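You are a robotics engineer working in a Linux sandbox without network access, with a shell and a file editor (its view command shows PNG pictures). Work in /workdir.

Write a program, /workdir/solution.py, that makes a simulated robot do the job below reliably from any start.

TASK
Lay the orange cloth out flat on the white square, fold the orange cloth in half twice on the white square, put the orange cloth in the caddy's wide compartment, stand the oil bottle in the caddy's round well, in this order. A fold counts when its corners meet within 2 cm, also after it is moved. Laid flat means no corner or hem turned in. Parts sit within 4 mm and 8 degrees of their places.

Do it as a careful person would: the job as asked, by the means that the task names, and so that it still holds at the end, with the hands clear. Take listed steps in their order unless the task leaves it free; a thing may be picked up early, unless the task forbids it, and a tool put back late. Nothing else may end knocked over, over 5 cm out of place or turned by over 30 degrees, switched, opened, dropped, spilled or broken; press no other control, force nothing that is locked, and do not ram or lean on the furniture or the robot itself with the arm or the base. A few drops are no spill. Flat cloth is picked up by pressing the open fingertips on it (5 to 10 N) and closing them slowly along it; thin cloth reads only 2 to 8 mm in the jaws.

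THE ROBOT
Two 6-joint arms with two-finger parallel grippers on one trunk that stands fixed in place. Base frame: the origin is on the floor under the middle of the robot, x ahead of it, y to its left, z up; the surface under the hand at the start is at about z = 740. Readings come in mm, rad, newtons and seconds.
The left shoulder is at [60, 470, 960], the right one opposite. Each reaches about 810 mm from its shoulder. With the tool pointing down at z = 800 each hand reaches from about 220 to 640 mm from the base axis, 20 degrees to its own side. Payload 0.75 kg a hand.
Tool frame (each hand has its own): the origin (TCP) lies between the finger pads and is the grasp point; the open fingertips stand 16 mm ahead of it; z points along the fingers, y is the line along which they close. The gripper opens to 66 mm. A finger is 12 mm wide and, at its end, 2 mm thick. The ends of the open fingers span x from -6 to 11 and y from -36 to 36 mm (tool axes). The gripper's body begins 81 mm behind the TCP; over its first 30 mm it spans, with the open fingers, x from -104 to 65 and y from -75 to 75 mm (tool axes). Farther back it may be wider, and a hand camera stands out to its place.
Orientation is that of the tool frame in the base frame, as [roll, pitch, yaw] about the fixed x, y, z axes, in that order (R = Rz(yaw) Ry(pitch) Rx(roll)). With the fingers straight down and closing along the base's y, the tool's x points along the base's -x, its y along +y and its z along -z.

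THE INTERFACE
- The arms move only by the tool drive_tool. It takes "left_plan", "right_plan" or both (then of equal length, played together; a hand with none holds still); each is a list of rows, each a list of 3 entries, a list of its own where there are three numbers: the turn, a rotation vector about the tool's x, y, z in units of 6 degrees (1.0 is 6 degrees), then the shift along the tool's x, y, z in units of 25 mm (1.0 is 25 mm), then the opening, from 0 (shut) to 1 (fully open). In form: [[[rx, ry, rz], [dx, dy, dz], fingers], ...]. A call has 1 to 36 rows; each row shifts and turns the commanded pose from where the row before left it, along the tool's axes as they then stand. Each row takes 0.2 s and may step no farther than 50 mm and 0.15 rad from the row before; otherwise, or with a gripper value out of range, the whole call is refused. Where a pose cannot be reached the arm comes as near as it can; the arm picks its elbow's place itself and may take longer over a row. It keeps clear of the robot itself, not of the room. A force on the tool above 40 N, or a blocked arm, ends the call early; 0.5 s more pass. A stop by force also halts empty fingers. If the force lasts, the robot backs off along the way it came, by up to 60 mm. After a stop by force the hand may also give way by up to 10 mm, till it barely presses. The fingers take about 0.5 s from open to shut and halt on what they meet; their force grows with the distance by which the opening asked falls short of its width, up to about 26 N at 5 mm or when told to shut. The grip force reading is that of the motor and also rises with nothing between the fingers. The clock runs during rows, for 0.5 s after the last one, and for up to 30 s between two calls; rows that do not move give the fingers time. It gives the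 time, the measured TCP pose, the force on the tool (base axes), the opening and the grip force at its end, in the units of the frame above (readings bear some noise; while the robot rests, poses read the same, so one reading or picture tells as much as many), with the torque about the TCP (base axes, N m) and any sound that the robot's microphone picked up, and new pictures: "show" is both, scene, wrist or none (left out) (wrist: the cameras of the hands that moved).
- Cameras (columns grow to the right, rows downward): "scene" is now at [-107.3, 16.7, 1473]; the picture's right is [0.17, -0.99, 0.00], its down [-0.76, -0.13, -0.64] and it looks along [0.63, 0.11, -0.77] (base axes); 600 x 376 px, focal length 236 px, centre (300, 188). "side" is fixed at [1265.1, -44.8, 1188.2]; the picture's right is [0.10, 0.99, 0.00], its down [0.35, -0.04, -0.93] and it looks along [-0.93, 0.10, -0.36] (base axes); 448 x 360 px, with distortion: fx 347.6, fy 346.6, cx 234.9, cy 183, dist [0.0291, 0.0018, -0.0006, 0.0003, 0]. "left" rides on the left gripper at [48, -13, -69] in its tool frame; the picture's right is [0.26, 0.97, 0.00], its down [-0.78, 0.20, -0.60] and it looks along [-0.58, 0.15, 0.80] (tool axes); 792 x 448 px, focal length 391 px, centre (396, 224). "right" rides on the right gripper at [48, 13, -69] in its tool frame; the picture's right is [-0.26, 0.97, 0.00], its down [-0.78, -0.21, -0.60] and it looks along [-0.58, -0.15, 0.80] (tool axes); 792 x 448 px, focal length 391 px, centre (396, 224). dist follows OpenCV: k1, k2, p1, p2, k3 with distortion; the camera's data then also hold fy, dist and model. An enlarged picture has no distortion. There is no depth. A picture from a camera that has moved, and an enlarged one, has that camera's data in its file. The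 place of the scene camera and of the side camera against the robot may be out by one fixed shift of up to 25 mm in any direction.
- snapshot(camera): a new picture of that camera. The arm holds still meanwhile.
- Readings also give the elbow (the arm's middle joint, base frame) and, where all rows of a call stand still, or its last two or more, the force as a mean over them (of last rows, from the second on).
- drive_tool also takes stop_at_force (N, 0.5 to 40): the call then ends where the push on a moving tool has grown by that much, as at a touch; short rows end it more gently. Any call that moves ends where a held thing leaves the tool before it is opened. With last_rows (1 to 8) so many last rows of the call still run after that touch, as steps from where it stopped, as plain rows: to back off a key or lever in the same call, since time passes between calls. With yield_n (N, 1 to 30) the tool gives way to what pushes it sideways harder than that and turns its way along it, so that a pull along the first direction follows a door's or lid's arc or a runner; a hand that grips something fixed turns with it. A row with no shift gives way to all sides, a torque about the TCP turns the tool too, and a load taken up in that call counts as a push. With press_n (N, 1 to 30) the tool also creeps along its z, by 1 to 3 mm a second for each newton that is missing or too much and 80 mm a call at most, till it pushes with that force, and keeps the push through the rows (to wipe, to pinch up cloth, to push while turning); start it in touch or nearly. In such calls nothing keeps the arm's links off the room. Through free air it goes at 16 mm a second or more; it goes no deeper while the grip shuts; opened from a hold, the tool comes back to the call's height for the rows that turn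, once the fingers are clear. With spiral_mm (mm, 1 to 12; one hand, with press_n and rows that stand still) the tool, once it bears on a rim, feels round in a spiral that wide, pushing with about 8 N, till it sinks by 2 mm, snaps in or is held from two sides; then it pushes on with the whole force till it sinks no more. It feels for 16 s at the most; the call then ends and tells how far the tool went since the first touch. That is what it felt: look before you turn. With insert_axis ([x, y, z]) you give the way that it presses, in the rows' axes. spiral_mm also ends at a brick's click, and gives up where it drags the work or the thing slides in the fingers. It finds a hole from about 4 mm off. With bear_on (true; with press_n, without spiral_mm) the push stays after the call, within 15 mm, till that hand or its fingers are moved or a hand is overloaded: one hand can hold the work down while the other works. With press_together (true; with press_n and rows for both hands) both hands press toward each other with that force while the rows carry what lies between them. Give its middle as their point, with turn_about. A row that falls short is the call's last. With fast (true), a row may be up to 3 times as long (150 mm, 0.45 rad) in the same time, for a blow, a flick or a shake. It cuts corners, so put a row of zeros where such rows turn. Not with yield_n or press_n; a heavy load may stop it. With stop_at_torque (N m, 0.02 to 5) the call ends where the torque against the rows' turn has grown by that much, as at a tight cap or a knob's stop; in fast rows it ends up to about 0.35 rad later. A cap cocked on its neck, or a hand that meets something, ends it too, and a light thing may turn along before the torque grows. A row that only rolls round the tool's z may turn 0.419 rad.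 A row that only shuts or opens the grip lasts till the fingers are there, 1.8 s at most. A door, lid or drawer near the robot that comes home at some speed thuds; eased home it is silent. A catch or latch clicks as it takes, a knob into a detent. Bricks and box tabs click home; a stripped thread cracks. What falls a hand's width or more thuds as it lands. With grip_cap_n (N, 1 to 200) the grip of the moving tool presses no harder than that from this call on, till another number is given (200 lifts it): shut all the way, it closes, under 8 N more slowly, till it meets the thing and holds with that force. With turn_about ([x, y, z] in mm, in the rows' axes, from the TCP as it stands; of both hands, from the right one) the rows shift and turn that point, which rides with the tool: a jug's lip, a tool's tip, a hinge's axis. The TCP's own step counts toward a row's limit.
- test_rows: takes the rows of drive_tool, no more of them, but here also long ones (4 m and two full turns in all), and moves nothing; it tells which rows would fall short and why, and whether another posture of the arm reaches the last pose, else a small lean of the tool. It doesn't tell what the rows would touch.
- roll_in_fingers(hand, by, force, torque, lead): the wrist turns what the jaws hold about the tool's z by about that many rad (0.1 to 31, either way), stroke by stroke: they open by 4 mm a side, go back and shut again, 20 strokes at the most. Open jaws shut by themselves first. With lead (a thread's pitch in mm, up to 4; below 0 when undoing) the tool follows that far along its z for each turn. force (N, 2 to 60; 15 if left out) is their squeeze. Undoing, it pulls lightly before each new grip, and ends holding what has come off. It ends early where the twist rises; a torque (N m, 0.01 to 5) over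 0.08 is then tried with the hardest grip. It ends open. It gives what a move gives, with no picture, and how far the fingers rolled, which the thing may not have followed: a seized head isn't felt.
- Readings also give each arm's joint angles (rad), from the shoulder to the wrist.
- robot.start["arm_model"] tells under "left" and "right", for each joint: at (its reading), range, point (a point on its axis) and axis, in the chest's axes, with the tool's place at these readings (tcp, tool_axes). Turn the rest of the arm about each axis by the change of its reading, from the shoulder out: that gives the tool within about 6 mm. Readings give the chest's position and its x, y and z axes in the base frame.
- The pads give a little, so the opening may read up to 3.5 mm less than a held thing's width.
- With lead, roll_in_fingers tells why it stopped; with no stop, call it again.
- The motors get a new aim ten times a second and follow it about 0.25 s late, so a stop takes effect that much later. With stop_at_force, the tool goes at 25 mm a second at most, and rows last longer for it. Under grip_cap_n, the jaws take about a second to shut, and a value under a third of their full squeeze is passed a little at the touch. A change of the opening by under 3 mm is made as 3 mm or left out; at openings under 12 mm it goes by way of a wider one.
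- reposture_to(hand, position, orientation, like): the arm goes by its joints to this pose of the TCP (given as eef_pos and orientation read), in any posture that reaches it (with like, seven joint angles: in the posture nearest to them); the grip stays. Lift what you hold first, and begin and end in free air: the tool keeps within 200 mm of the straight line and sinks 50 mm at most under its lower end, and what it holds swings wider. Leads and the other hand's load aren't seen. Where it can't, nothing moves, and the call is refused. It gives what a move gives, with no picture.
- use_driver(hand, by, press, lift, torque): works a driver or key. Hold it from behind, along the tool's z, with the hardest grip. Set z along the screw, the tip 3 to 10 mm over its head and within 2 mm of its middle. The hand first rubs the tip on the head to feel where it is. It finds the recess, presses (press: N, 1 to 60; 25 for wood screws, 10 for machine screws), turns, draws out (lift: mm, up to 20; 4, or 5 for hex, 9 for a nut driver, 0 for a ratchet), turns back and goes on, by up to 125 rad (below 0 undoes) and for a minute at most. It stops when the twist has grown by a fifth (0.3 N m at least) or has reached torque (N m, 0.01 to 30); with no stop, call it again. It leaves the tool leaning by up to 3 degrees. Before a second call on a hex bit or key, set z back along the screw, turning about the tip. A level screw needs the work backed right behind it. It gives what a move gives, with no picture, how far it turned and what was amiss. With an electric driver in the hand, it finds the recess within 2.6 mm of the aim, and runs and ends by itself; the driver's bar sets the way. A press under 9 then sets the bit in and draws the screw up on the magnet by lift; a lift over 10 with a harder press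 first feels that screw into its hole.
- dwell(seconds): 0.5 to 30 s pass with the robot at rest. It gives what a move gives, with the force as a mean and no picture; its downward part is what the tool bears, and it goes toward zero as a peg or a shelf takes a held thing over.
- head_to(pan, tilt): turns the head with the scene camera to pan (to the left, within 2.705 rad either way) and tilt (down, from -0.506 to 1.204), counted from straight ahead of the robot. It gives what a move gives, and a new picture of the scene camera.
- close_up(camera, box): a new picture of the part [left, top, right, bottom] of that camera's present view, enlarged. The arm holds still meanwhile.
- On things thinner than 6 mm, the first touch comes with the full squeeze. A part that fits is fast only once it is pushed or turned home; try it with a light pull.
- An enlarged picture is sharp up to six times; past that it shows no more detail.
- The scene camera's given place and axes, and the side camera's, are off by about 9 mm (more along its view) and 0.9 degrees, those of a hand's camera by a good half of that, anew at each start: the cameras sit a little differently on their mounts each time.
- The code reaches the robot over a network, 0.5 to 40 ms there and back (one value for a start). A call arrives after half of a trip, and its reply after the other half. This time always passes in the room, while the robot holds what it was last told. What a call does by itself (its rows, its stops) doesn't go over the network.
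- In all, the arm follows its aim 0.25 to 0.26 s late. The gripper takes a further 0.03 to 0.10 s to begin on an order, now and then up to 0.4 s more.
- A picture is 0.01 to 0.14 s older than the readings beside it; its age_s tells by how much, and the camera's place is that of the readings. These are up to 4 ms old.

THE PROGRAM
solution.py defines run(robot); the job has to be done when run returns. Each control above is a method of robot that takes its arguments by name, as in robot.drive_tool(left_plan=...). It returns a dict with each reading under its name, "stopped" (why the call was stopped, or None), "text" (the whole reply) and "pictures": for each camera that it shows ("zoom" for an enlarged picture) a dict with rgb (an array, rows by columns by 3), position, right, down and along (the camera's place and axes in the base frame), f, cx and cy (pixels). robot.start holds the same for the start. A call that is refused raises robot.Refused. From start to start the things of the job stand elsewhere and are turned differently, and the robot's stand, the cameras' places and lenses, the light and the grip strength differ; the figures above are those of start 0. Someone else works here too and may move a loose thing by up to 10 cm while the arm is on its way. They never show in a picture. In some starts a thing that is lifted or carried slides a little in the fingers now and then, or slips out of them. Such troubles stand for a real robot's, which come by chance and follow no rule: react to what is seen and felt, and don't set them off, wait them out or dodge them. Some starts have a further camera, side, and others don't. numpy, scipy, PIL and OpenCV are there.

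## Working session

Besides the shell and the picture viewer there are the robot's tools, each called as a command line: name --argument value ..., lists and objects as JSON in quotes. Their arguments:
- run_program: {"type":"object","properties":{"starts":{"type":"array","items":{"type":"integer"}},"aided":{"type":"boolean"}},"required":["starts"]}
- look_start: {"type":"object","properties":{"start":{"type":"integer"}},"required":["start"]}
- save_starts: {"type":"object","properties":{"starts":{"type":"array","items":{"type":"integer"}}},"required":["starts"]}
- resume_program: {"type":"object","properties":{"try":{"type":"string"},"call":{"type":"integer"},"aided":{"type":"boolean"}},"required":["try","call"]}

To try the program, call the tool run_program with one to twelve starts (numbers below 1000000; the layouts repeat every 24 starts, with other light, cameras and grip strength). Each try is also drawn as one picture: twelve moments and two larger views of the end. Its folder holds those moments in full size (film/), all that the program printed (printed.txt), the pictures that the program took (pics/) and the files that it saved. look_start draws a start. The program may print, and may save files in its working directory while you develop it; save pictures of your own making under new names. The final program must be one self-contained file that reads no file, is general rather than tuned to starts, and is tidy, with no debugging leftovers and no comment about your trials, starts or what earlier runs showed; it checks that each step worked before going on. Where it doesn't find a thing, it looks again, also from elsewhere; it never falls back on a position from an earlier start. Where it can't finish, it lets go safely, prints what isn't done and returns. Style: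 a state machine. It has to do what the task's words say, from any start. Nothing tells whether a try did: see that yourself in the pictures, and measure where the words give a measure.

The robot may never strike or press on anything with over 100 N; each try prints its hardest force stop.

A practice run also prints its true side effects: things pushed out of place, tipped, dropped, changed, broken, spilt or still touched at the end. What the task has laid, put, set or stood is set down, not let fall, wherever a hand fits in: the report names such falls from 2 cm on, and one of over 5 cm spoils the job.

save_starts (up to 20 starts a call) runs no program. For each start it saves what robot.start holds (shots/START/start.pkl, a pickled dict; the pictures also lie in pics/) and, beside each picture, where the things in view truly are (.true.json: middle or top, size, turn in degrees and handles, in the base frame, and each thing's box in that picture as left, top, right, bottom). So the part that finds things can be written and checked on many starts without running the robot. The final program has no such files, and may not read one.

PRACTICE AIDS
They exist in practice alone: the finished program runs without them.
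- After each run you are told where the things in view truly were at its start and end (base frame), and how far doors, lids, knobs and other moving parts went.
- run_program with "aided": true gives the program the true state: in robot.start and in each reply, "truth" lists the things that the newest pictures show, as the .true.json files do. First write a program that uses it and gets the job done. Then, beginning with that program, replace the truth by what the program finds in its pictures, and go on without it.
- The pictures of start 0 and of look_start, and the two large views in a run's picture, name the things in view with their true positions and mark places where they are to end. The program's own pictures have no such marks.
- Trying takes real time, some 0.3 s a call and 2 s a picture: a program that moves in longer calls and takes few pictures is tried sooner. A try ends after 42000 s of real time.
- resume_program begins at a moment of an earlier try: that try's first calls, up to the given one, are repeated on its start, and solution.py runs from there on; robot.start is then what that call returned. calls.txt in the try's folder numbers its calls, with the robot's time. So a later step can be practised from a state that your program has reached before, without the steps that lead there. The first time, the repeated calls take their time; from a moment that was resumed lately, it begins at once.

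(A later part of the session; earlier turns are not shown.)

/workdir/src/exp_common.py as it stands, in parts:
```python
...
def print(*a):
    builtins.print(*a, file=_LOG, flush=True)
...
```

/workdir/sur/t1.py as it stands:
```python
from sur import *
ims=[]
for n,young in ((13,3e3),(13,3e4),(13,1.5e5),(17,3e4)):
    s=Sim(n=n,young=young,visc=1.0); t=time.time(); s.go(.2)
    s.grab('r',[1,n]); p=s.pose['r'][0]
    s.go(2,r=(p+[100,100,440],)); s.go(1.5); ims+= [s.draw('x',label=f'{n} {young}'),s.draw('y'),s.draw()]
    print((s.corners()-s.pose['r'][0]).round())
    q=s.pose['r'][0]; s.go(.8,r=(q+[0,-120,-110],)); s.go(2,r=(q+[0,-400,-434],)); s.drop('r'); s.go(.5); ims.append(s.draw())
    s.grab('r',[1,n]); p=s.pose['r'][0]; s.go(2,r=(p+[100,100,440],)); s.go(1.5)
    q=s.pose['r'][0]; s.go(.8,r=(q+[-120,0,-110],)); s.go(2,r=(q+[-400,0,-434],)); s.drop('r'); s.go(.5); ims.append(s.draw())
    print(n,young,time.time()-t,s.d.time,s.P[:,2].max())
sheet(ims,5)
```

```bash
cd /workdir && cat src/job_fold.py && sed -n 1,100p src/job_flat.py && sed -n 245,280p src/job_flat.py
```

```text
    # ------------------------------------------------------------ states that fold the cloth and put it away

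    def fold_once(self):
        """Lifted by the middles of its side hems, the cloth hangs in half; it is laid down so, spine first."""
        arms, sheet = self.arms, Sheet(self.cloth)
        corners = [self.cloth.hem_end(corner, other) for corner, other in zip(sheet.corners, sheet.corners[::-1])]
        pinches = []
        for hand, near, far in (("left", 3, 2), ("right", 0, 1)):
            along = unit(corners[far] - corners[near])
            middle = (corners[near] + corners[far]) / 2
            pinches.append(Pinch.along_hem(hand, middle, along, self.cloth.middle - middle, 11.0, 40.0, True))
        if not all(map(self.on_table, pinches)):
            return self.take_hem
        if pinches[0].yaw < 0:
            pinches[0].face_about()  # the left hand needs half a turn to the right for the second fold
        if not self.handler.pinch(pinches):
            self.handler.let_go(HANDS)
            return self.survey
        self.inset = self.cloth.depth(arms.pose("left")[0])
        span = norm(arms.pose("left")[0] - arms.pose("right")[0])
        room = (SQUARE - np.mean(sheet.sides[1::2])) / 2 - 8
        end = np.array([max(self.square[0] - 158, 345.0 if self.square[1] > -30 else 0.0),
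                        self.square[1] + np.clip(60 - self.square[1], 8 - room, room)])
        start = np.array([np.clip(self.farthest(720.0, end[1]), end[0] + 200, end[0] + 300), end[1]])
        if not self.handler.lay(start, end, np.mean(sheet.sides[::2]) / 2 - 15, span + 6, ease=4.0, slack=11.0):
            self.handler.let_go(HANDS)
            return self.survey
        self.spine_end = arms.pose("right")[0][:2]
        self.handler.let_go(["right"], sweep=(-22.0, 0.0))
        return self.fold_twice

    def fold_twice(self):
        """The left hand, which has kept its hold, folds the strip's left half onto the right one."""
        self.park(["right"])
        sheet = Sheet(self.cloth) if self.see_cloth() else None
        start = self.arms.pose("left")[0][:2]
        along = unit(self.spine_end - start)
        edge = sheet and crossing((start, along), (sheet.corners[0], unit(sheet.corners[1] - sheet.corners[0])))
        if edge is None or norm(edge - self.spine_end) > 35 or not 125 < sheet.sides[0] < 175:
            self.handler.let_go(["left"])
            return self.survey
        stretch = max(norm(edge - SHOULDER["left"][:2]) - 707, 0.0)  # the longest reach swings the flap farther
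        flare = np.clip((sheet.corners[1] - sheet.corners[0]) @ along, -4.5, 5.5)  # the free corners are the ones to meet
        allowance = np.array([3.4, 1.7] if norm(self.spine_end - start) > 282 else [8.9, -0.8])  # for a long or a short strip
        self.handler.fan(edge + turned(allowance + [1.2 * flare - self.inset - stretch / 4, -flare], bearing(along)))
        self.spent["spine"], self.lower_corner = 0, sheet.corners[1]
        return self.pat_corner

    def pat_corner(self):
        """A finger smooths down the four corners, where a curled one would prop up the others."""
        self.step_aside()
        if self.see_cloth() is None:
            return self.survey
        sheet = Sheet(self.cloth)
        pinch = Pinch("right", sheet.corners[1] - 3.0 * sheet.inward[1], sheet.inward[1], FULL_OPEN)
        if self.on_table(pinch):
            self.handler.smooth([pinch])
            self.park(["right"])
        return self.check_quarter

    def check_quarter(self):
        self.step_aside()
        if self.see_cloth() is None:
            return self.survey
        sides = Sheet(self.cloth).sides
        if sides.min() < 130 or sides.max() > 185:
            return self.survey
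        return self.take_spine if self.done[1] else self.check_corners

    def judge_fold(self, spread, is_rumpled):
        """Notes whether the corners meet. True if they don't, and there is time to fold anew."""
        self.done[1] = not is_rumpled and spread < CORNERS_MEET[min(self.spent["refold"], len(CORNERS_MEET) - 1)]
        self.spent["refold"] += not self.done[1]
        return not self.done[1] and self.arms.last["time_s"] < REFOLD_LIMIT

    def check_corners(self):
        """A flap that lies short shows in a close-up; one that juts out hides the rest, but has widened the outline."""
        sheet = Sheet(self.cloth)
        jut = max((self.lower_corner - sheet.corners[1]) @ heading(sheet.yaw + np.pi / 2), 0.0)
        stack = self.look_beside("right", sheet.corners[1], sheet.yaw, TABLE, 55.0, 25.0)
        self.park(["right"])
        spread = max(stack.corner_spread(), np.hypot(1.5 * jut, Stack.HEIGHT))
        if self.judge_fold(spread, rumpled(self.view, sheet.corners[1], sheet.yaw, TABLE)):
            return self.shake_out
        return self.take_spine

    def shake_out(self):
        """A fold that has missed is undone by a pleat of its top corner, to be made anew."""
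        self.begin_anew()
        if self.see_cloth() is None:
            return self.survey
        sheet = Sheet(self.cloth)
        pinch = Pinch("right", sheet.corners[1] + 24 * sheet.inward[1], sheet.inward[1], 33.0)
        return self.draw_out(pinch) if self.on_table(pinch) else self.take_tip

    def take_spine(self):
        """The left hand takes the middle of the last fold, which faces the caddy and wraps all the layers."""
        if not self.find_caddy():
            return None
        if not self.spend("spine", len(SCOOPS)):
            return self.shake_out
        corners = Sheet(self.cloth).corners
        aside, depth, rise, thinnest = SCOOPS[self.spent["spine"] - 1]
        along = unit(corners[2] - corners[3])
        self.handler.scoop(corners[2:].mean(0) + aside * along, turned(along, -np.pi / 2), depth, rise)
        if self.handler.holds("left") and self.arms.width("left") > thinnest:
            return self.stow_cloth
        self.handler.slip_off(["left"])
        return self.check_quarter

    def stow_cloth(self):
        """Trailing behind the hand, the folded cloth slides over the caddy's wall and sinks into the compartment.

        The hand stays high till the end has left the wall, which would else whip over and fold forward.
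        It rights itself on the way, since a leaning gripper would reach as far as the bottle.
        """
        arms = self.arms
        tip, axes = arms.aim("left")
        arms.move({"left": [(raised(tip[:2] - 30 * unit(axes[:2, 2]), TABLE + 38),)]}, speed=110)
        middle, way = self.well - WELL_TO_COMPARTMENT * heading(self.caddy_yaw), heading(self.caddy_yaw + np.pi / 2)
        path = ((-175, 75, SCOOP_LEAN), (-60, 72, 0.7), (12, 72, 0.4), (55, 34, 0.08))
        self.handler.put_down({"left": [(raised(middle + gone * way, TABLE + height), leant(attitude(self.caddy_yaw), -way, lean))
                                        for gone, height, lean in path]}, 100)
        self.handler.let_go(["left"], floor=CADDY_FLOOR + 6)
        return self.check_stowed

    def check_stowed(self):
        """A quarter that covers the middle of the compartment's floor lies within its walls."""
        self.step_aside()
        if self.see_cloth():
            return self.check_quarter
        self.view = self.see_caddy()
        if len(covered_floor(self.view, self.well, self.caddy_yaw)) < 6:
            return self.survey
        self.done[2] = True
        return self.check_layers if self.done[1] else self.take_bottle

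    def check_layers(self):
        """A fold that has come apart in the caddy is taken out by a pleat of its top corner, to be made anew."""
        corner = self.well + turned(STOWED_CORNER - [WELL_TO_COMPARTMENT, 0], self.caddy_yaw)
        stack = self.look_beside("left", corner, self.caddy_yaw, CADDY_FLOOR, 46.0, 50.0)
        if not self.judge_fold(stack.hem_spread(), rumpled(self.view, corner, self.caddy_yaw, CADDY_FLOOR)):
            return self.take_bottle
        self.begin_anew()
        inward = heading(self.caddy_yaw + 0.75 * np.pi)
        return self.bring(Pinch("left", corner + 30 * inward, inward, 33.0, floor=CADDY_FLOOR + 2), 230.0)

    # ------------------------------------------------------------ states that lay the cloth flat

    def survey(self):
        """Looks at the free cloth and picks the next step from how open it lies."""
        self.done = [False] * len(self.STEPS)
        self.park(wide=False)
        cloth = self.see_cloth()
        if cloth is None:
            return self.search_cloth
        sheet = Sheet(cloth)
        slack = 1.0 + 0.1 * np.clip(self.spent["lay"] - 4, 0, 4)
        turned_in = sheet.cuts > TURNED_IN * slack
        curl = {k: sheet.cuts[k] / CURLED[k] for k in NEAR}
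        final = self.wear[list(NEAR)].sum() <= self.wear[list(FAR)].sum() or self.spent["lay"] > 2
        if self.lies_spread():
            rounds, before, self.cuts = self.spent["smooth"], self.cuts, sheet.cuts
            self.flaps = [k for k in range(4) if turned_in[k] and (rounds <= 1 or sheet.cuts[k] < before[k] - 3)
                          or rounds == 0 and final and (k in FAR or curl[k] > 1)]
            if self.flaps and self.spend("smooth", 4):
                return self.smooth_corners
        slack += 0.25 * np.clip(self.wear[list(FAR)].mean() - 1, 0, 1)  # one more lay would bring worn corners near
        if final and not turned_in.any() and max(curl.values()) < slack ** 2 and self.lies_open(1.9):
            if self.lies_open(slack) and self.lies_on_square():
                self.done[0] = True
                return self.fold_once
            if self.spend("tug", 2):
                return self.tug
        if cloth.area > 0.58 * CLOTH ** 2 and self.spent["hem"] < (6 if cloth.area > 0.85 * CLOTH ** 2 else 3):
            return self.take_hem
        return self.take_tip

    def lies_spread(self):
        """Whether nothing but corners is turned in."""
        sheet = Sheet(self.cloth)
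        return self.cloth.area > 0.93 * CLOTH ** 2 and sheet.fill > 0.94 and max(sheet.waviness) < 30

    def lies_open(self, slack):
        """Whether the outline is a full rectangle with straight sides."""
        sheet = Sheet(self.cloth)
        return (self.cloth.area > (1.02 - 0.035 * slack) * CLOTH ** 2 and sheet.fill > 1 - 0.015 * slack
                and max(sheet.waviness) < 9 * slack and abs(sheet.sides[0] - sheet.sides[2]) < 12 * slack)

    def lies_on_square(self):
        return np.abs(self.cloth.points - self.square).max() < SQUARE / 2 + 1 and abs(Sheet(self.cloth).yaw) < 0.13

    def flat_place(self):
        """Where the open cloth is best laid: on the square, as near to the hands' common reach as that allows."""
        return self.square + np.clip([470.0, 0.0] - self.square, [-22, -18], [22, 18])

    def corner_pinches(self, sheet, pair, insets, opening):
        """For the left and the right corner of a pair, as far as insets names them and the hands reach them."""
        pinches = [Pinch(hand, sheet.corners[k] + insets[k] * sheet.inward[k], sheet.inward[k], opening, partner=sheet.corners[other])
                   for hand, k, other in zip(HANDS, pair, pair[::-1]) if k in insets]
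        pinches = [pinch for pinch in pinches if self.on_table(pinch)]
        if pinches:
            self.park([hand for hand in HANDS if hand not in (pinch.hand for pinch in pinches)], wide=False)
        return pinches

    def smooth_corners(self):
        """A corner that has been pinched stays folded over until a finger has pressed it flat."""
        sheet = Sheet(self.cloth)
        insets = {k: max(-3.0, min(2 * sheet.gaps[k] - 42, sheet.gaps[k] - 4)) for k in self.flaps}
        for pair in (NEAR, FAR):
            pinches = self.corner_pinches(sheet, pair, insets, FULL_OPEN)
            if pinches:
                self.handler.smooth(pinches)
        return self.survey

    def slide_to(self, place):
        """Two fingertips near the leading corners slide the open cloth to a place and pull it straight."""
        sheet = Sheet(self.cloth)
        ahead = 1.0 if place[0] > sheet.middle[0] else -1.0
        for behind, inside in ((32.0, 18.0), (45.0, 15.0), (60.0, 13.0), (80.0, 13.0), (110.0, 13.0)):
            strokes = {}
            for hand, index in zip(HANDS, FAR if ahead > 0 else NEAR):
                inset = np.array([ahead * behind, SIDE[hand] * inside])
                goal = place + np.array([ahead * np.mean(sheet.sides[::2]), SIDE[hand] * (sheet.sides[2 - int(ahead)] + 8)]) / 2
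                strokes[hand] = (sheet.corners[index] - turned(inset, sheet.yaw), goal - inset)
            if self.handler.drag(strokes):
                return True
        return False

    def tug(self):
        return self.survey if self.slide_to(self.flat_place()) else self.take_hem

    def take_tip(self):
        """The right hand takes the likeliest corner and draws the cloth out by it."""
        self.park()
        cloth = self.see_cloth()
        if cloth is None:
            return self.search_cloth
        tips = [(corner_odds(self.view, cloth, tip) + self.random.uniform(0.0, 0.3), tip) for tip in cloth.tips]
        tips += [(-9.0, Tip(point, unit(cloth.middle - point))) for point in cloth.points[::20]]
        choices = []
        for odds, tip in tips:
            pinch = Pinch.at_tip("right", tip, opening=30.0 + 8.0 * min(self.spent["miss"], 2))
            if self.on_table(pinch):
                again = any(norm(tip.place - spot) < 50 for spot in self.just_held)
                choices.append((odds - 0.5 * pinch.tilt - 2.0 * pinch.askew - 2.5 * again, pinch))
            return self.survey
        self.wear = wear
        return self.lay_toward if pair == FAR else self.lay_away

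    def held_span(self):
        """How far apart the hands have to be to stretch the hem between them."""
        span = norm(self.arms.pose("left")[0] - self.arms.pose("right")[0])
        return span + np.clip(276 - span, 3, 16)

    def farthest(self, reach, y):
        """How far ahead both hands get with the held cloth's middle at y, each within this reach of its shoulder."""
        aside = SHOULDER["left"][1] + abs(y) - self.held_span() / 2
        return SHOULDER["left"][0] + np.sqrt(reach ** 2 - aside ** 2)

    def lay_toward(self):
        end = max(np.clip(self.square[0] - 155, 287.0, 315.0), self.square[0] - TABLE_FRONT + 35)
        return self.lay_open(min(end + 375, self.farthest(745.0, self.flat_place()[1])), end)

    def lay_away(self):
        nearest = max(STAND_FRONT + 30, self.square[0] - TABLE_FRONT - 20)
        end = min(max(self.flat_place()[0] + CLOTH / 2, nearest + 345), self.farthest(705.0, self.flat_place()[1]))
        self.wear = self.wear[[1, 0, 3, 2]]
        return self.lay_open(max(end - 375, nearest), end)

    def lay_open(self, start, end):
        """Hung by two corners, the cloth falls open; it is laid down so that the free hem trails."""
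        y = self.flat_place()[1]
        laid = self.handler.lay(np.array([start, y]), np.array([end, y]), 288.0, self.held_span(), by_corners=True)
        self.just_held = [self.arms.pose(hand)[0][:2] for hand in HANDS]
        if laid:
            self.handler.slip_off(HANDS)
        else:
            self.handler.let_go(HANDS)
        self.spent["lay"] += 1
        self.spent["tug"] = self.spent["smooth"] = 0
        return self.survey
```

```bash
cd /workdir && cat src/handling.py
```

```text
# ---------------------------------------------------------------- handling cloth

PRESS = 9.0  # newtons
GOOD_HOLD = 1.45  # what the jaws read at least with a pleat in them
SCOOP_LEAN = 0.75
CREEP = 1.4 * UP  # a row that doesn't move at all would wait for the fingers


class Pinch:
    """Where a hand is to pinch: the outer finger's spot, the way from it to the inner finger, and the opening.

    The inner finger stays put while the jaws shut, unless the pinch is centred. Partner is the other hand's place.
    """

    def __init__(self, hand, outer, inward, opening, centred=False, partner=None, floor=TABLE):
        self.hand, self.opening, self.centred, self.floor = hand, opening, centred, floor
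        self.middle = outer + unit(inward) * opening / 2
        outward = heading(radial(hand, self.middle))
        utmost = self.middle + outward * (6.0 + max(0.0, outward @ unit(inward)) * opening / 2 * (not centred))
        self.stance = level_attitude(hand, raised(utmost, floor), bearing(inward) + np.pi / 2, partner)
        if self.middle[0] < STAND_FRONT + 7 + 0.1 * abs(self.middle[1] - SHOULDER[hand][1]):
            self.stance = None
        if self.stance:
            self.yaw, self.tilt = self.stance
            self.axes = attitude(self.yaw, self.tilt)
            self.sign = np.sign(self.axes[:2, 1] @ inward)
            self.line = self.sign * self.axes[:2, 1]
            self.askew = abs(float(cross2(self.line, unit(inward))))

    @classmethod
    def at_tip(cls, hand, tip, partner=None, opening=30.0):
        """A small bite of a tip, along its middle line; a larger one would crease it for good."""
        return cls(hand, tip.place - 2.0 * tip.inward, tip.inward, opening, partner=partner)

    @classmethod
    def along_hem(cls, hand, place, along, inside, inset, opening, centred=False):
        """A pleat across a hem, with both fingers on the cloth even where the jaws can't be set parallel to it."""
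        across = turned(unit(along), np.pi / 2)
        across *= np.sign(across @ inside)
        pinch = cls(hand, place - opening / 2 * unit(along) + inset * across, along, opening, centred)
        if pinch.stance:
            pinch.middle = pinch.middle + across * max(0.0, pinch.askew * opening / 2 - 2.0)
        return pinch

    def touch(self):
        """The tool's tip when the fingers touch down."""
        pad = np.clip(2.5 + 20 * self.tilt, -4.0, 9.0)
        return raised(self.middle - pad * self.axes[:2, 0], touch_height(self.axes, self.floor))

    def face_about(self):
        """The same pinch with the hand turned by half a turn."""
        self.yaw, self.tilt, self.sign = wrapped(self.yaw + np.pi), -self.tilt, -self.sign
        self.axes = attitude(self.yaw, self.tilt)

    def rolled(self, angle):
        """The axes with the outer finger raised by this angle."""
        return spin(angle * raised(turned(self.line, np.pi / 2), 0.0)) @ self.axes

    def widen(self, more):
        self.opening += more
        if not self.centred:
            self.middle = self.middle + self.line * (more / 2 + 3.0)


def leant(axes, toward, angle):
    """The axes with the fingers swung toward a level direction."""
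    return spin(angle * np.cross(-UP, raised(unit(toward[:2]), 0.0))) @ axes


def leaning(hand, tip, upright, toward, angle):
    """Axes that lean by up to this angle: less where the arm's reach would bring the gripper down to the table."""
    for part in np.linspace(1, 0, 11):
        axes = leant(upright, toward, part * angle)
        if -within_reach(hand, tip, axes)[2, 2] > np.cos(0.87):
            break
    return axes


def touch_height(axes, floor=TABLE):
    return floor + 0.5 + 9.0 * norm(axes[:2, 2])


class Handler:
    """The hands' moves with the cloth."""

    def __init__(self, arms):
        self.arms = arms
        self.held = {}

    def holds(self, *hands):
        return all(hand in self.held and 0.95 < self.arms.width(hand) < 14 for hand in hands)

    def hover(self, spots):
        """Steers the tips till they stand right above their spots. Gives the aims that this took."""
        aims = dict(spots)
        for _ in range(3):
            self.arms.move({hand: [(aim + 7 * UP,)] for hand, aim in aims.items()}, speed=60)
            off = {hand: raised(self.arms.pose(hand)[0] - spot, 0.0) for hand, spot in spots.items()}
            if max(map(norm, off.values())) < 0.9:
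                break
            aims = {hand: aims[hand] - 0.8 * np.clip(off[hand], -6, 6) for hand in spots}
        return aims

    def press_on(self, spots):
        """From just above, sets each tip on its spot and presses. Gives the poses that keep up the push."""
        arms = self.arms
        arms.play({hand: [(spot + height * UP, arms.aim(hand)[1], arms.opening[hand], push)
                          for height, push in ((4.0, 0.0), (0.5, 0.0), (0.0, PRESS))] for hand, spot in spots.items()})
        return {hand: (raised(spot, arms.pose(hand)[0][2] - 0.5), arms.aim(hand)[1]) for hand, spot in spots.items()}

    def shut_on(self, pinches):
        spots = {p.hand: p.touch() for p in pinches}
        poses, tracks = self.press_on(self.hover(spots) if pinches[0].centred else spots), {}
        for p in pinches:
            tip, axes = poses[p.hand]
            slide = 0.0 if p.centred else p.sign / 2
            tracks[p.hand] = [(tip + slide * (p.opening - width) * axes[:, 1] + CREEP * (0.5 - row % 2), axes, width, PRESS)
                              for row, width in enumerate((*np.linspace(p.opening, 13.0, 6)[1:], 0.0, 0.0), 1)]
            self.held[p.hand] = p
        self.arms.play(tracks)

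    def pinch(self, pinches):
        """Presses the open fingertips on the cloth and shuts them. True if every hand then holds some.

        A small bite is tried by a short lift, and one that fails is taken again, wider.
        """
        arms = self.arms
        if not arms.move({p.hand: [(p.touch() + 80 * UP, p.axes, p.opening),
                                   (p.touch() + 40 * UP,), (p.touch() + 12 * UP,)] for p in pinches}):
            return False
        self.shut_on(pinches)
        missed = [p for p in pinches if arms.width(p.hand) < GOOD_HOLD]
        doubtful = [p for p in pinches if p not in missed and not p.centred]
        if doubtful:
            arms.move({p.hand: [(arms.pose(p.hand)[0] + 35 * UP,)] for p in doubtful})
            missed += [p for p in doubtful if not self.holds(p.hand)]
        if missed:
            for p in missed:
                p.widen(10.0)
            arms.move({p.hand: [(arms.aim(p.hand)[0] + UP, None, 20.0), (arms.aim(p.hand)[0] + 2 * UP, None, p.opening),
                                (p.touch() + 24 * UP,), (p.touch() + 16 * UP,)] for p in missed})
            self.shut_on(missed)
        return self.holds(*(p.hand for p in pinches))

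    def let_go(self, hands, sweep=(0.0, 0.0), floor=TABLE):
        """Opens the jaws close above the floor and lifts them; a sweep lays over the flap that stood in them."""
        arms, paths = self.arms, {}
        high = [hand for hand in hands if self.holds(hand) and arms.aim(hand)[0][2] > floor + 25]
        for nearer in (0.0, 0.2, 0.2) if high else ():
            places = {hand: arms.aim(hand)[0] + nearer * (SHOULDER[hand] - arms.aim(hand)[0]) for hand in high}
            if arms.move({hand: [(raised(place, floor + 18),)] for hand, place in places.items()}, speed=120):
                break
        for hand in hands:
            tip = arms.aim(hand)[0]
            away = tip + raised(sweep, 0.0)
            paths[hand] = [(tip + CREEP, None, 16.0), (tip, None, 16.0 if any(sweep) else 36.0),
                           (tip + CREEP,), (away,), (away + 45 * UP,)]
            self.held.pop(hand, None)
        arms.move(paths, speed=110)

    def drag(self, strokes):
        """Presses the fingertips on the cloth and slides it: (from, to) for each hand. False if out of reach."""
        stances = {hand: level_attitude(hand, raised(max(ends, key=lambda p: norm(p - SHOULDER[hand][:2])), TABLE),
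                                        radial(hand, ends[1]), strokes[OTHER[hand]][1]) for hand, ends in strokes.items()}
        if not all(stances.values()):
            return False
        arms = self.arms
        axes = {hand: attitude(*stance) for hand, stance in stances.items()}
        spots = {hand: raised(strokes[hand][0], touch_height(axes[hand])) for hand in strokes}
        if not arms.move({hand: [(spot + 70 * UP, axes[hand], 16.0), (spot + 12 * UP,)] for hand, spot in spots.items()}):
            return False
        poses = self.press_on(spots)
        lags = {hand: np.zeros(2) for hand in strokes}
        longest = max(norm(end - start) for start, end in strokes.values())
        for share in (min(1.0, 14.0 / longest), min(1.0, 30.0 / longest), 1.0):
            places = {hand: start + share * (end - start) for hand, (start, end) in strokes.items()}
            if not arms.move({hand: [(raised(places[hand] - lags[hand], poses[hand][0][2]),)] for hand in strokes}, 70, PRESS):
                break
            lags = {hand: np.clip(arms.miss(hand)[:2], -12, 12) for hand in strokes}
        arms.move({hand: [(arms.aim(hand)[0] + 45 * UP,)] for hand in strokes}, speed=110)
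        return True

    def stroke(self, pinches, steps):
        """The inner finger pins the cloth while the outer one goes through (opening, height above the cloth) steps."""
        arms = self.arms

        def pose(p, pin, width, lift):
            return pin + raised(-p.line * width / 2, lift / 2), p.rolled(lift / width), width

        pins = {p.hand: p.touch() + raised(p.line * p.opening / 2, 0.0) for p in pinches}
        starts = {p.hand: pose(p, pins[p.hand], *steps[0]) for p in pinches}
        if not arms.move({hand: [(tip + 70 * UP, axes, width), (tip + 35 * UP,), (tip + 12 * UP,)]
                          for hand, (tip, axes, width) in starts.items()}):
            return
        pressed = self.press_on({hand: start[0] for hand, start in starts.items()})
        arms.play({p.hand: [(*pose(p, pins[p.hand] + pressed[p.hand][0] - starts[p.hand][0], *step), PRESS)
                            for step in steps[1:]] for p in pinches})
        arms.move({p.hand: [(arms.aim(p.hand)[0] + 50 * UP,)] for p in pinches}, speed=130)

    def smooth(self, pinches):
        """A pinch backward: the outer finger skims over the corner and unfolds what lies on top of it."""
        self.stroke(pinches, list(zip(np.linspace(13.0, FULL_OPEN, 9), np.linspace(2.6, 0.8, 9))))

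    def slip_off(self, hands):
        """Opens the leaning jaws and draws them back off the cloth."""
        paths = {}
        for hand in hands:
            tip, axes = self.arms.aim(hand)
            paths[hand] = [(tip + CREEP, None, 16.0), (tip, None, 26.0), (tip - 25 * axes[:, 2], None, 30.0),
                           (tip - 40 * axes[:, 2] + 25 * UP,)]
            self.held.pop(hand, None)
        self.arms.move(paths, speed=110)

    @staticmethod
    def trail(length, travel, slack, last=6.0):
        """(distance, height) of a hand that lays hanging cloth down: level at first, so that its end trails."""
        laid = min(25 + slack, 0.3 * length)
        return [(0.0, length + slack), (travel - length + laid - 10, length - laid), (travel - 25, last + 12), (travel, last)]

    def lay_kite(self, start, end):
        """Hangs the cloth from the right hand and draws it out on the table. True if the hand still holds it."""
        arms = self.arms
        tip, upright = arms.aim("right")[0], attitude(bearing(end - start) + np.pi / 2)
        arms.move({"right": [(raised(tip[:2] + 25 * self.held["right"].line, TABLE + 90),)]})
        if self.holds("right"):
            arms.move({"right": [(raised((tip[:2] + start) / 2, TABLE + 380), upright), (raised(start, TABLE + 445), upright)]})
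            self.put_down({"right": [(raised(start + gone * unit(end - start), TABLE + height), upright)
                                     for gone, height in self.trail(392.0, norm(end - start), 32.0, 14.0)]})
        return self.holds("right")

    def put_down(self, paths, speed=200.0):
        """Moves hands that hold the cloth low; a wrist that went the long way round would wring it."""
        self.arms.move(paths, speed=speed, go_round=False)

    def lay(self, start, end, length, span, ease=16.0, slack=20.0, by_corners=False):
        """Both hands lift the cloth till it hangs by this length, stretch it across the way and lay it from start to end.

        Jaws that hold corners turn with them, which keeps the hem between them from rolling over, and end leaning.
        True if both hands still hold the cloth.
        """
        arms = self.arms
        tips = {hand: arms.pose(hand)[0][:2] for hand in HANDS}
        middle, line = (tips["left"] + tips["right"]) / 2, tips["left"] - tips["right"]
        turn = wrapped(np.pi / 2 - bearing(line))
        yaws = {hand: radial(hand, tips[hand]) + wrapped(bearing(arms.aim(hand)[1][:2, 1]) - np.pi / 2 - radial(hand, tips[hand]))
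                for hand in HANDS}
        way = np.sign(end[0] - start[0])
        twists = {hand: by_corners * (0.7 * way * SIDE[hand] - wrapped(yaws[hand] - bearing(line), np.pi)) for hand in HANDS}

        def waypoint(hand, place, height, share, width, twisted=0.0):
            half = SIDE[hand] * width / 2 * heading(bearing(line) + share * turn)
            tip = raised(place + half, TABLE + height)
            yaw = yaws[hand] + share * turn + twisted * twists[hand]
            yaw = np.clip(yaw, radial(hand, tip) - 2.6, radial(hand, tip) + 2.6)
            return tip, attitude(yaw, lean_from(place - half, tip, yaw))

        arms.move({hand: [(raised(tips[hand] - SIDE[hand] * ease / 2 * unit(line), TABLE + 45),)] for hand in HANDS})
        if not self.holds(*HANDS):
            return False
        lift, down = {}, {}
        for hand in HANDS:
            lift[hand] = [waypoint(hand, middle + share * (start - middle), np.interp(share, [0.0, 0.8], [90.0, length + 35]),
                                   share, norm(line) - ease, share / 2) for share in np.linspace(0, 1, 6)]
            lift[hand].append(waypoint(hand, start, length + 35, 1.0, span, 0.5))
            down[hand] = [waypoint(hand, start + gone * unit(end - start), height, 1.0, span, twisted)
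                          for (gone, height), twisted in zip(self.trail(length, norm(end - start), slack), (0.5, 0.7, 1.0, 1.0))]
            tip, axes = down[hand][-1]
            yaw = bearing(axes[:2, 1]) - np.pi / 2
            if by_corners:
                inward = heading(-SIDE[hand] * (2.0 if way > 0 else 0.6))
                ends = [tip + raised([-way * back, 0], up) for (tip, _), back, up in zip(down[hand][-2:], (35, 14), (55, 26))]
                down[hand][-2:] = [(tip, leaning(hand, tip, attitude(yaw), inward, lean)) for tip, lean in zip(ends, (0.6, 0.8))]
                continue
            stance = extension(hand, tip, axes) > WRIST_REACH and level_attitude(hand, raised(tip, TABLE), yaw)
            if stance:
                axes = attitude(*stance) @ spin(np.pi * UP * (abs(wrapped(stance[0] - yaw)) > np.pi / 2))
            down[hand][-2:] = [(tip + 9 * norm(axes[:2, 2]) * UP, axes) for tip, _ in down[hand][-2:]]
        arms.move(lift)
        self.put_down(down)
        return self.holds(*HANDS)

    def regrip(self, yaw, tilt):
        """The left hand loosens its hold on a pleat that stands on the table, and takes it again at this tilt."""
        tip = self.arms.aim("left")[0]
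        self.arms.move({"left": [(tip, attitude(yaw, self.held["left"].tilt)), (tip, None, 13.0),
                                 (tip, attitude(yaw, tilt)), (tip, None, 0.0)]})

    def fan(self, target):
        """The left hand carries its end of a strip's spine over to the other end, and lets go there.

        It first peels the strip back along the diagonal, then circles the spine's middle, so the flap is never slack.
        Held high, the flap doesn't drag the lower half along. At last the fingers lean toward the flap, so that its
        two layers lie as they will once they are free.
        """
        arms = self.arms
        start = arms.pose("left")[0][:2]
        along = unit(target - start)
        across = turned(along, np.pi / 2)
        pivot = (start + target) / 2 - 17 * across
        yaw, tilt = wrapped(bearing(arms.aim("left")[1][:2, 1]) - np.pi / 2), 0.0

        def mirrored(angle, height, share=1.0, lean=0.0):
            normal = turned(along, angle)
            place = start + 2 * share * normal * ((pivot - start) @ normal)
            tip = raised(place - (share == 1) * unit(place - pivot) * max(height - 35, 0) ** 1.5 / 14, TABLE + height)
            return tip, leaning("left", tip, attitude(yaw - share * (np.pi - 2 * angle), tilt), turned(across, 2 * angle), lean)

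        forced = np.arcsin(within_reach("left", *mirrored(0.0, 15.0, lean=0.7))[:2, 2] @ along)
        if forced - self.held["left"].tilt > 0.2:
            tilt = min(forced, 0.35)
            self.regrip(yaw, tilt)
        peel = [mirrored(np.pi / 4, height, share) for share, height in ((0.15, 35.0), (0.5, 75.0), (1.0, 55.0))]
        circle = [mirrored(angle, np.interp(angle, [0.0, 0.05, 0.55, np.pi / 4], [15.0, 65.0, 65.0, 55.0]),
                           lean=np.interp(angle, [np.pi / 8, np.pi / 4], [0.7, 0.0]))
                  for angle in (*np.linspace(np.pi / 4, 0, 9)[1:-1], 0.05, 0.0)]
        arms.move({"left": peel + circle}, speed=110)
        self.slip_off(["left"])

    def scoop(self, place, inward, depth, rise):
        """The left hand leans till its lower finger slides under a fold, and shuts on the fold.

        That finger lifts the fold by rise, and on to the other one; an upper finger that came down would drag the top
        layer back. The smaller the rise, the surer is the hold.
        """
        arms, opening = self.arms, min(36.0 + 1.25 * rise, 46.0)
        axes = leant(attitude(bearing(inward) + np.pi / 2), inward, SCOOP_LEAN)
        axes = within_reach("left", raised(place, TABLE + 12), axes)
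        to_middle = axes[:, 1] * np.sign(axes[2, 1]) * opening / 2

        def tip(gone, height):
            return raised(place + gone * inward, TABLE + 1.6 + height) + to_middle

        if not arms.move({"left": [(tip(-30, 110), axes, opening), (tip(-30, 70),), (tip(-22, 25),), (tip(-18, 10),)]}):
            return
        level = (self.press_on({"left": tip(-16, 0)})["left"][0] - tip(-16, 0))[2] + 1.0
        arms.move({"left": [(tip(-16, level + 0.5),), (tip(depth, level),)]}, speed=45)
        gone, level = depth + 0.4 * rise, level + rise
        arms.move({"left": [(tip(gone, level),)]}, speed=45)
        travels = (opening - 5) * np.array([0.16, 0.32, 0.48, 0.64, 0.8, 1.0, 1.0])
        arms.play({"left": [(tip(gone + 0.34 * travel, level + 0.3 * travel) + CREEP * (row % 2), axes,
                             (opening - travel) * (row < 6), 0.0) for row, travel in enumerate(travels, 1)]})
        self.held["left"] = None
```

```bash
cd /workdir && python3 - <<'E'
import cv2,numpy as np
D='runs/073_start237/pics/'
ims=[cv2.imread(D+'%03d_zoom.png'%n) for n in (196,211,216,224,239,252)]
print([i.shape for i in ims])
ims=[cv2.resize(i,(900,564),interpolation=cv2.INTER_CUBIC) for i in ims]
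cv2.imwrite('pics/m.png',np.vstack([np.hstack(ims[i:i+2]) for i in (0,2,4)]))
E
ls runs/073_start237/pics | tail -75 | grep png | tr '\n' ' '; sed -n 195,243p runs/073_start237/calls.txt | tr '\n' ';'; cat t1.py; sed -n 1,140p src/job_look.py
```

```text
[(376, 600, 3), (376, 600, 3), (376, 600, 3), (376, 600, 3), (376, 600, 3), (376, 600, 3)]
134_zoom.png 140_zoom.png 141_zoom.png 153_zoom.png 154_zoom.png 165_zoom.png 166_zoom.png 178_zoom.png 179_zoom.png 185_zoom.png 186_zoom.png 195_zoom.png 196_zoom.png 210_zoom.png 211_zoom.png 215_zoom.png 216_zoom.png 223_zoom.png 224_zoom.png 226_right.png 227_zoom.png 229_zoom.png 238_zoom.png 239_zoom.png 240_zoom.png 251_zoom.png 252_zoom.png 254_left.png 255_zoom.png 258_zoom.png 260_left.png 262_left.png 264_left.png 266_left.png 267_zoom.png 269_left.png 272_left.png 280_zoom.png 195 310.2 s drive_tool;196 310.2 s close_up;197 314.4 s drive_tool;198 315.6 s drive_tool;199 317.1 s drive_tool;200 318.0 s drive_tool;201 319.9 s drive_tool;202 321.6 s drive_tool;203 325.2 s drive_tool;204 325.2 s close_up;205 325.2 s close_up;206 325.3 s close_up;207 329.5 s drive_tool;208 330.6 s drive_tool;209 332.1 s drive_tool;210 333.1 s drive_tool;211 335.0 s drive_tool;212 335.9 s drive_tool;213 340.8 s drive_tool;214 342.8 s drive_tool;215 345.1 s drive_tool;216 345.1 s close_up;217 345.1 s close_up;218 348.5 s drive_tool;219 349.3 s drive_tool;220 349.3 s close_up;221 352.2 s drive_tool;222 352.2 s close_up;223 355.1 s drive_tool;224 355.8 s drive_tool;225 357.8 s drive_tool;226 358.5 s drive_tool;227 361.6 s drive_tool;228 362.3 s drive_tool;229 365.7 s drive_tool;230 366.4 s drive_tool;231 367.1 s close_up;232 368.5 s drive_tool;233 369.2 s drive_tool;234 373.2 s drive_tool;235 373.9 s drive_tool;236 375.8 s drive_tool;237 377.1 s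 drive_tool;238 379.7 s drive_tool;239 380.8 s drive_tool;240 382.9 s drive_tool;241 384.4 s drive_tool;242 386.9 s drive_tool;243 386.9 s close_up;# drives the changed states on saved pictures
import json,types,cv2,numpy as np,solution as s
def pic(n,k):
    f=f'runs/072_start{n}/pics/{k:03d}_zoom.png'; c=json.load(open(f[:-3]+'json')); c['rgb']=cv2.imread(f)[...,::-1]; return s.View(c)
for n,S,q,z,c,cz in ((221,(500,110),733,737,760,763),(217,(500,10),134,137,152,156)):
  for t in (200.,1000.):
    J=s.Job.__new__(s.Job); J.square=np.array(S,float); J.spent=s.collections.Counter(); J.done=[True,False,False,False]
    J.arms=types.SimpleNamespace(last={'time_s':t}); J.park=lambda *a,**k:None; J.step_aside=lambda:None
    J.view=pic(n,q); J.cloth=s.orange_outline(J.view,J.square); J.lower_corner=s.Sheet(J.cloth).corners[1]
    J.look_beside=lambda *a:types.SimpleNamespace(corner_spread=lambda:10.,hem_spread=lambda:10.)
    a=J.check_corners().__name__; d=J.done[1]
    J.done=[True,True,False,False]; J.see_cloth=lambda:None; J.eyes=types.SimpleNamespace(scene=lambda p:pic(n,c)); J.well=None; J.bring=lambda *a:J.take_tip
    print(n,t,a,d,J.check_stowed().__name__,J.check_layers().__name__,J.done)


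# ---------------------------------------------------------------- the job

NEAR, FAR = (3, 0), (2, 1)  # the corners for the left and the right hand
TIME_LIMIT, REFOLD_LIMIT = 1400.0, 900.0  # seconds
CORNERS_MEET = (18.5, 18.5, 20.5, 23.5)  # how far apart they may look, at the first and at later folds
TURNED_IN = 9.5  # a corner that looks cut off by more is folded
CURLED = {3: 4.3, 0: 6.0}  # a near corner that looks cut off by more points up
SCOOPS = ((0, 14, 12, 3.3), (-8, 17, 12, 3.3), (8, 15, 11, 3.3), (-16, 19, 11, 3.3), (14, 20, 10, 2.8),
          (0, 23, 9, 2.8), (-8, 22, 4, 2.0), (0, 28, 0, 2.0))  # place along the fold, depth, rise and thinnest hold


class Job:
    """A state machine: each state is a method that acts, checks the outcome and gives the next state, or None."""

    STEPS = ("lay the cloth flat on the square", "fold it in half twice", "put it in the caddy", "stand the bottle in the well")
    HEAD_POSES = ((0.0, 0.85), (-0.25, 0.95), (0.25, 0.75))

    def __init__(self, robot):
        self.robot = robot
        self.arms = Arms(robot)
        self.eyes = Eyes(robot, self.arms)
        self.handler = Handler(self.arms)
        self.done = [False] * len(self.STEPS)
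        self.spent = collections.Counter()
        self.random = np.random.default_rng(0)
        self.square, self.view, self.cloth = None, None, None
        self.well, self.caddy_yaw, self.grip = None, 0.0, None
        self.just_held, self.flaps, self.cuts = [], [], None
        self.wear = np.zeros(4)  # how often each corner has been pinched
        self.spine_end, self.lower_corner, self.inset = None, None, 0.0

    def run(self):
        state = self.find_square
        while state and (self.arms.last["time_s"] < TIME_LIMIT or self.done[0]):
            try:
                state = state()
            except self.robot.Refused:
                state = self.start_over if self.spend("refusal", 3) else None
        try:
            self.free_hands()
            self.step_aside()
            self.park(["right"])
        except self.robot.Refused:
            print("Not done: take the hands clear")
        for step, done in zip(self.STEPS, self.done):
            if not done:
                print("Not done:", step)

    def spend(self, what, most):
        """Counts an attempt; False once there have been too many."""
        self.spent[what] += 1
        return self.spent[what] <= most

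    def begin_anew(self):
        self.done = [False] * len(self.STEPS)
        self.spent["lay"] = self.spent["short"] = 0

    def free_hands(self):
        if self.grip:
            self.leave_bottle()
        if self.handler.held:
            self.handler.let_go(list(self.handler.held))

    def start_over(self):
        for hand in HANDS:
            self.arms.take_over(hand)
        self.free_hands()
        return self.find_square if self.square is None else self.take_bottle if self.done[2] else self.survey

    # ------------------------------------------------------------ moving about and looking

    def park(self, hands=HANDS, wide=True):
        """Lifts the hands and takes them to the sides, out of the scene camera's way."""
        paths = {}
        for hand in hands:
            tip, axes = self.arms.aim(hand)
            place = np.array([340.0, 470.0 * SIDE[hand], 1010.0])
            if not wide:
                place = np.array([np.clip(tip[0], 330.0, 520.0), self.square[1] + 250.0 * SIDE[hand], 900.0])
                place[1] = SIDE[hand] * max(SIDE[hand] * place[1], 230.0)
            if norm(tip - place) > 30:
                paths[hand] = [(raised(tip, max(tip[2], 840.0)), axes), (place, attitude(-0.3 * SIDE[hand]), 36.0)]
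        if paths:
            self.arms.move(paths, speed=240)
        for hand in hands:
            if hand in self.arms.unsure or norm(self.arms.miss(hand)) > 14:
                self.arms.take_over(hand)

    def step_aside(self):
        """Takes the left hand out of the view of the caddy and the bottle."""
        tip, axes = self.arms.aim("left")
        place = np.array([290.0, 610.0, 1030.0])
        if norm(tip - place) > 30:
            self.arms.move({"left": [(raised(tip, max(tip[2], 930.0)), axes), (place, attitude(0.5))]}, speed=240)

    def find_square(self):
        """Finds the white square, and from the hands' pictures of it how the arms and cameras truly sit."""
        self.park()
        self.eyes.turn_head(*self.HEAD_POSES[self.spent["square"]])
        middle = rough_square(self.eyes.scene(raised(rectangle(np.array([520.0, 20.0]), (680, 800)), TABLE)))
        if middle is not None:
            scene = self.eyes.scene(raised(rectangle(middle, SQUARE + 130), TABLE))
            self.square = self.eyes.calibrate(middle, scene, self.shots_around(middle))
        if self.square is not None:
            return self.take_tip
        return self.find_square if self.spend("square", len(self.HEAD_POSES) - 1) else None

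    def shots_around(self, middle):
        shots = {hand: [] for hand in HANDS}
        for around, distance, height in ((1.6, 370, 260), (2.4, 270, 330), (1.4, 250, 280), (1.8, 220, 180)):
            paths = {}
            for hand in HANDS:
                tip = raised(middle + distance * heading(SIDE[hand] * around), TABLE + height + 20 * self.spent["square"])
                tip[0] = np.clip(tip[0], 290.0, 560.0)
                toward = middle - tip[:2]
                paths[hand] = [(tip, attitude(bearing(toward), np.arctan2(norm(toward), height) - 0.42), FULL_OPEN)]
            self.arms.move(paths, speed=240)
            self.arms.rest(HANDS, show="wrist")
            for hand in HANDS:
                shots[hand].append(self.eyes.raw_wrist(hand))
        return shots

    def see_cloth(self):
        zone = rectangle(self.square + [0, -170], (680, 820))
        outline = orange_outline(self.eyes.scene(raised(zone, TABLE)), self.square)
        if outline is not None:
            low, high = outline.points.min(0), outline.points.max(0)
            zone = rectangle((low + high) / 2, np.maximum(high - low + 70, (200, 460)))
            self.view = self.eyes.scene(raised(zone, TABLE))
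            outline = orange_outline(self.view, self.square) or outline
        self.cloth = outline
        return outline

    def look_down(self, hand, place, back, z, tilt):
        """A hand's picture from above a place."""
        yaw = radial(hand, place)
        spot, tip = place - back * heading(yaw), self.arms.aim(hand)[0]
        height = max(z, TABLE + BOTTLE_HEIGHT + 45)
```

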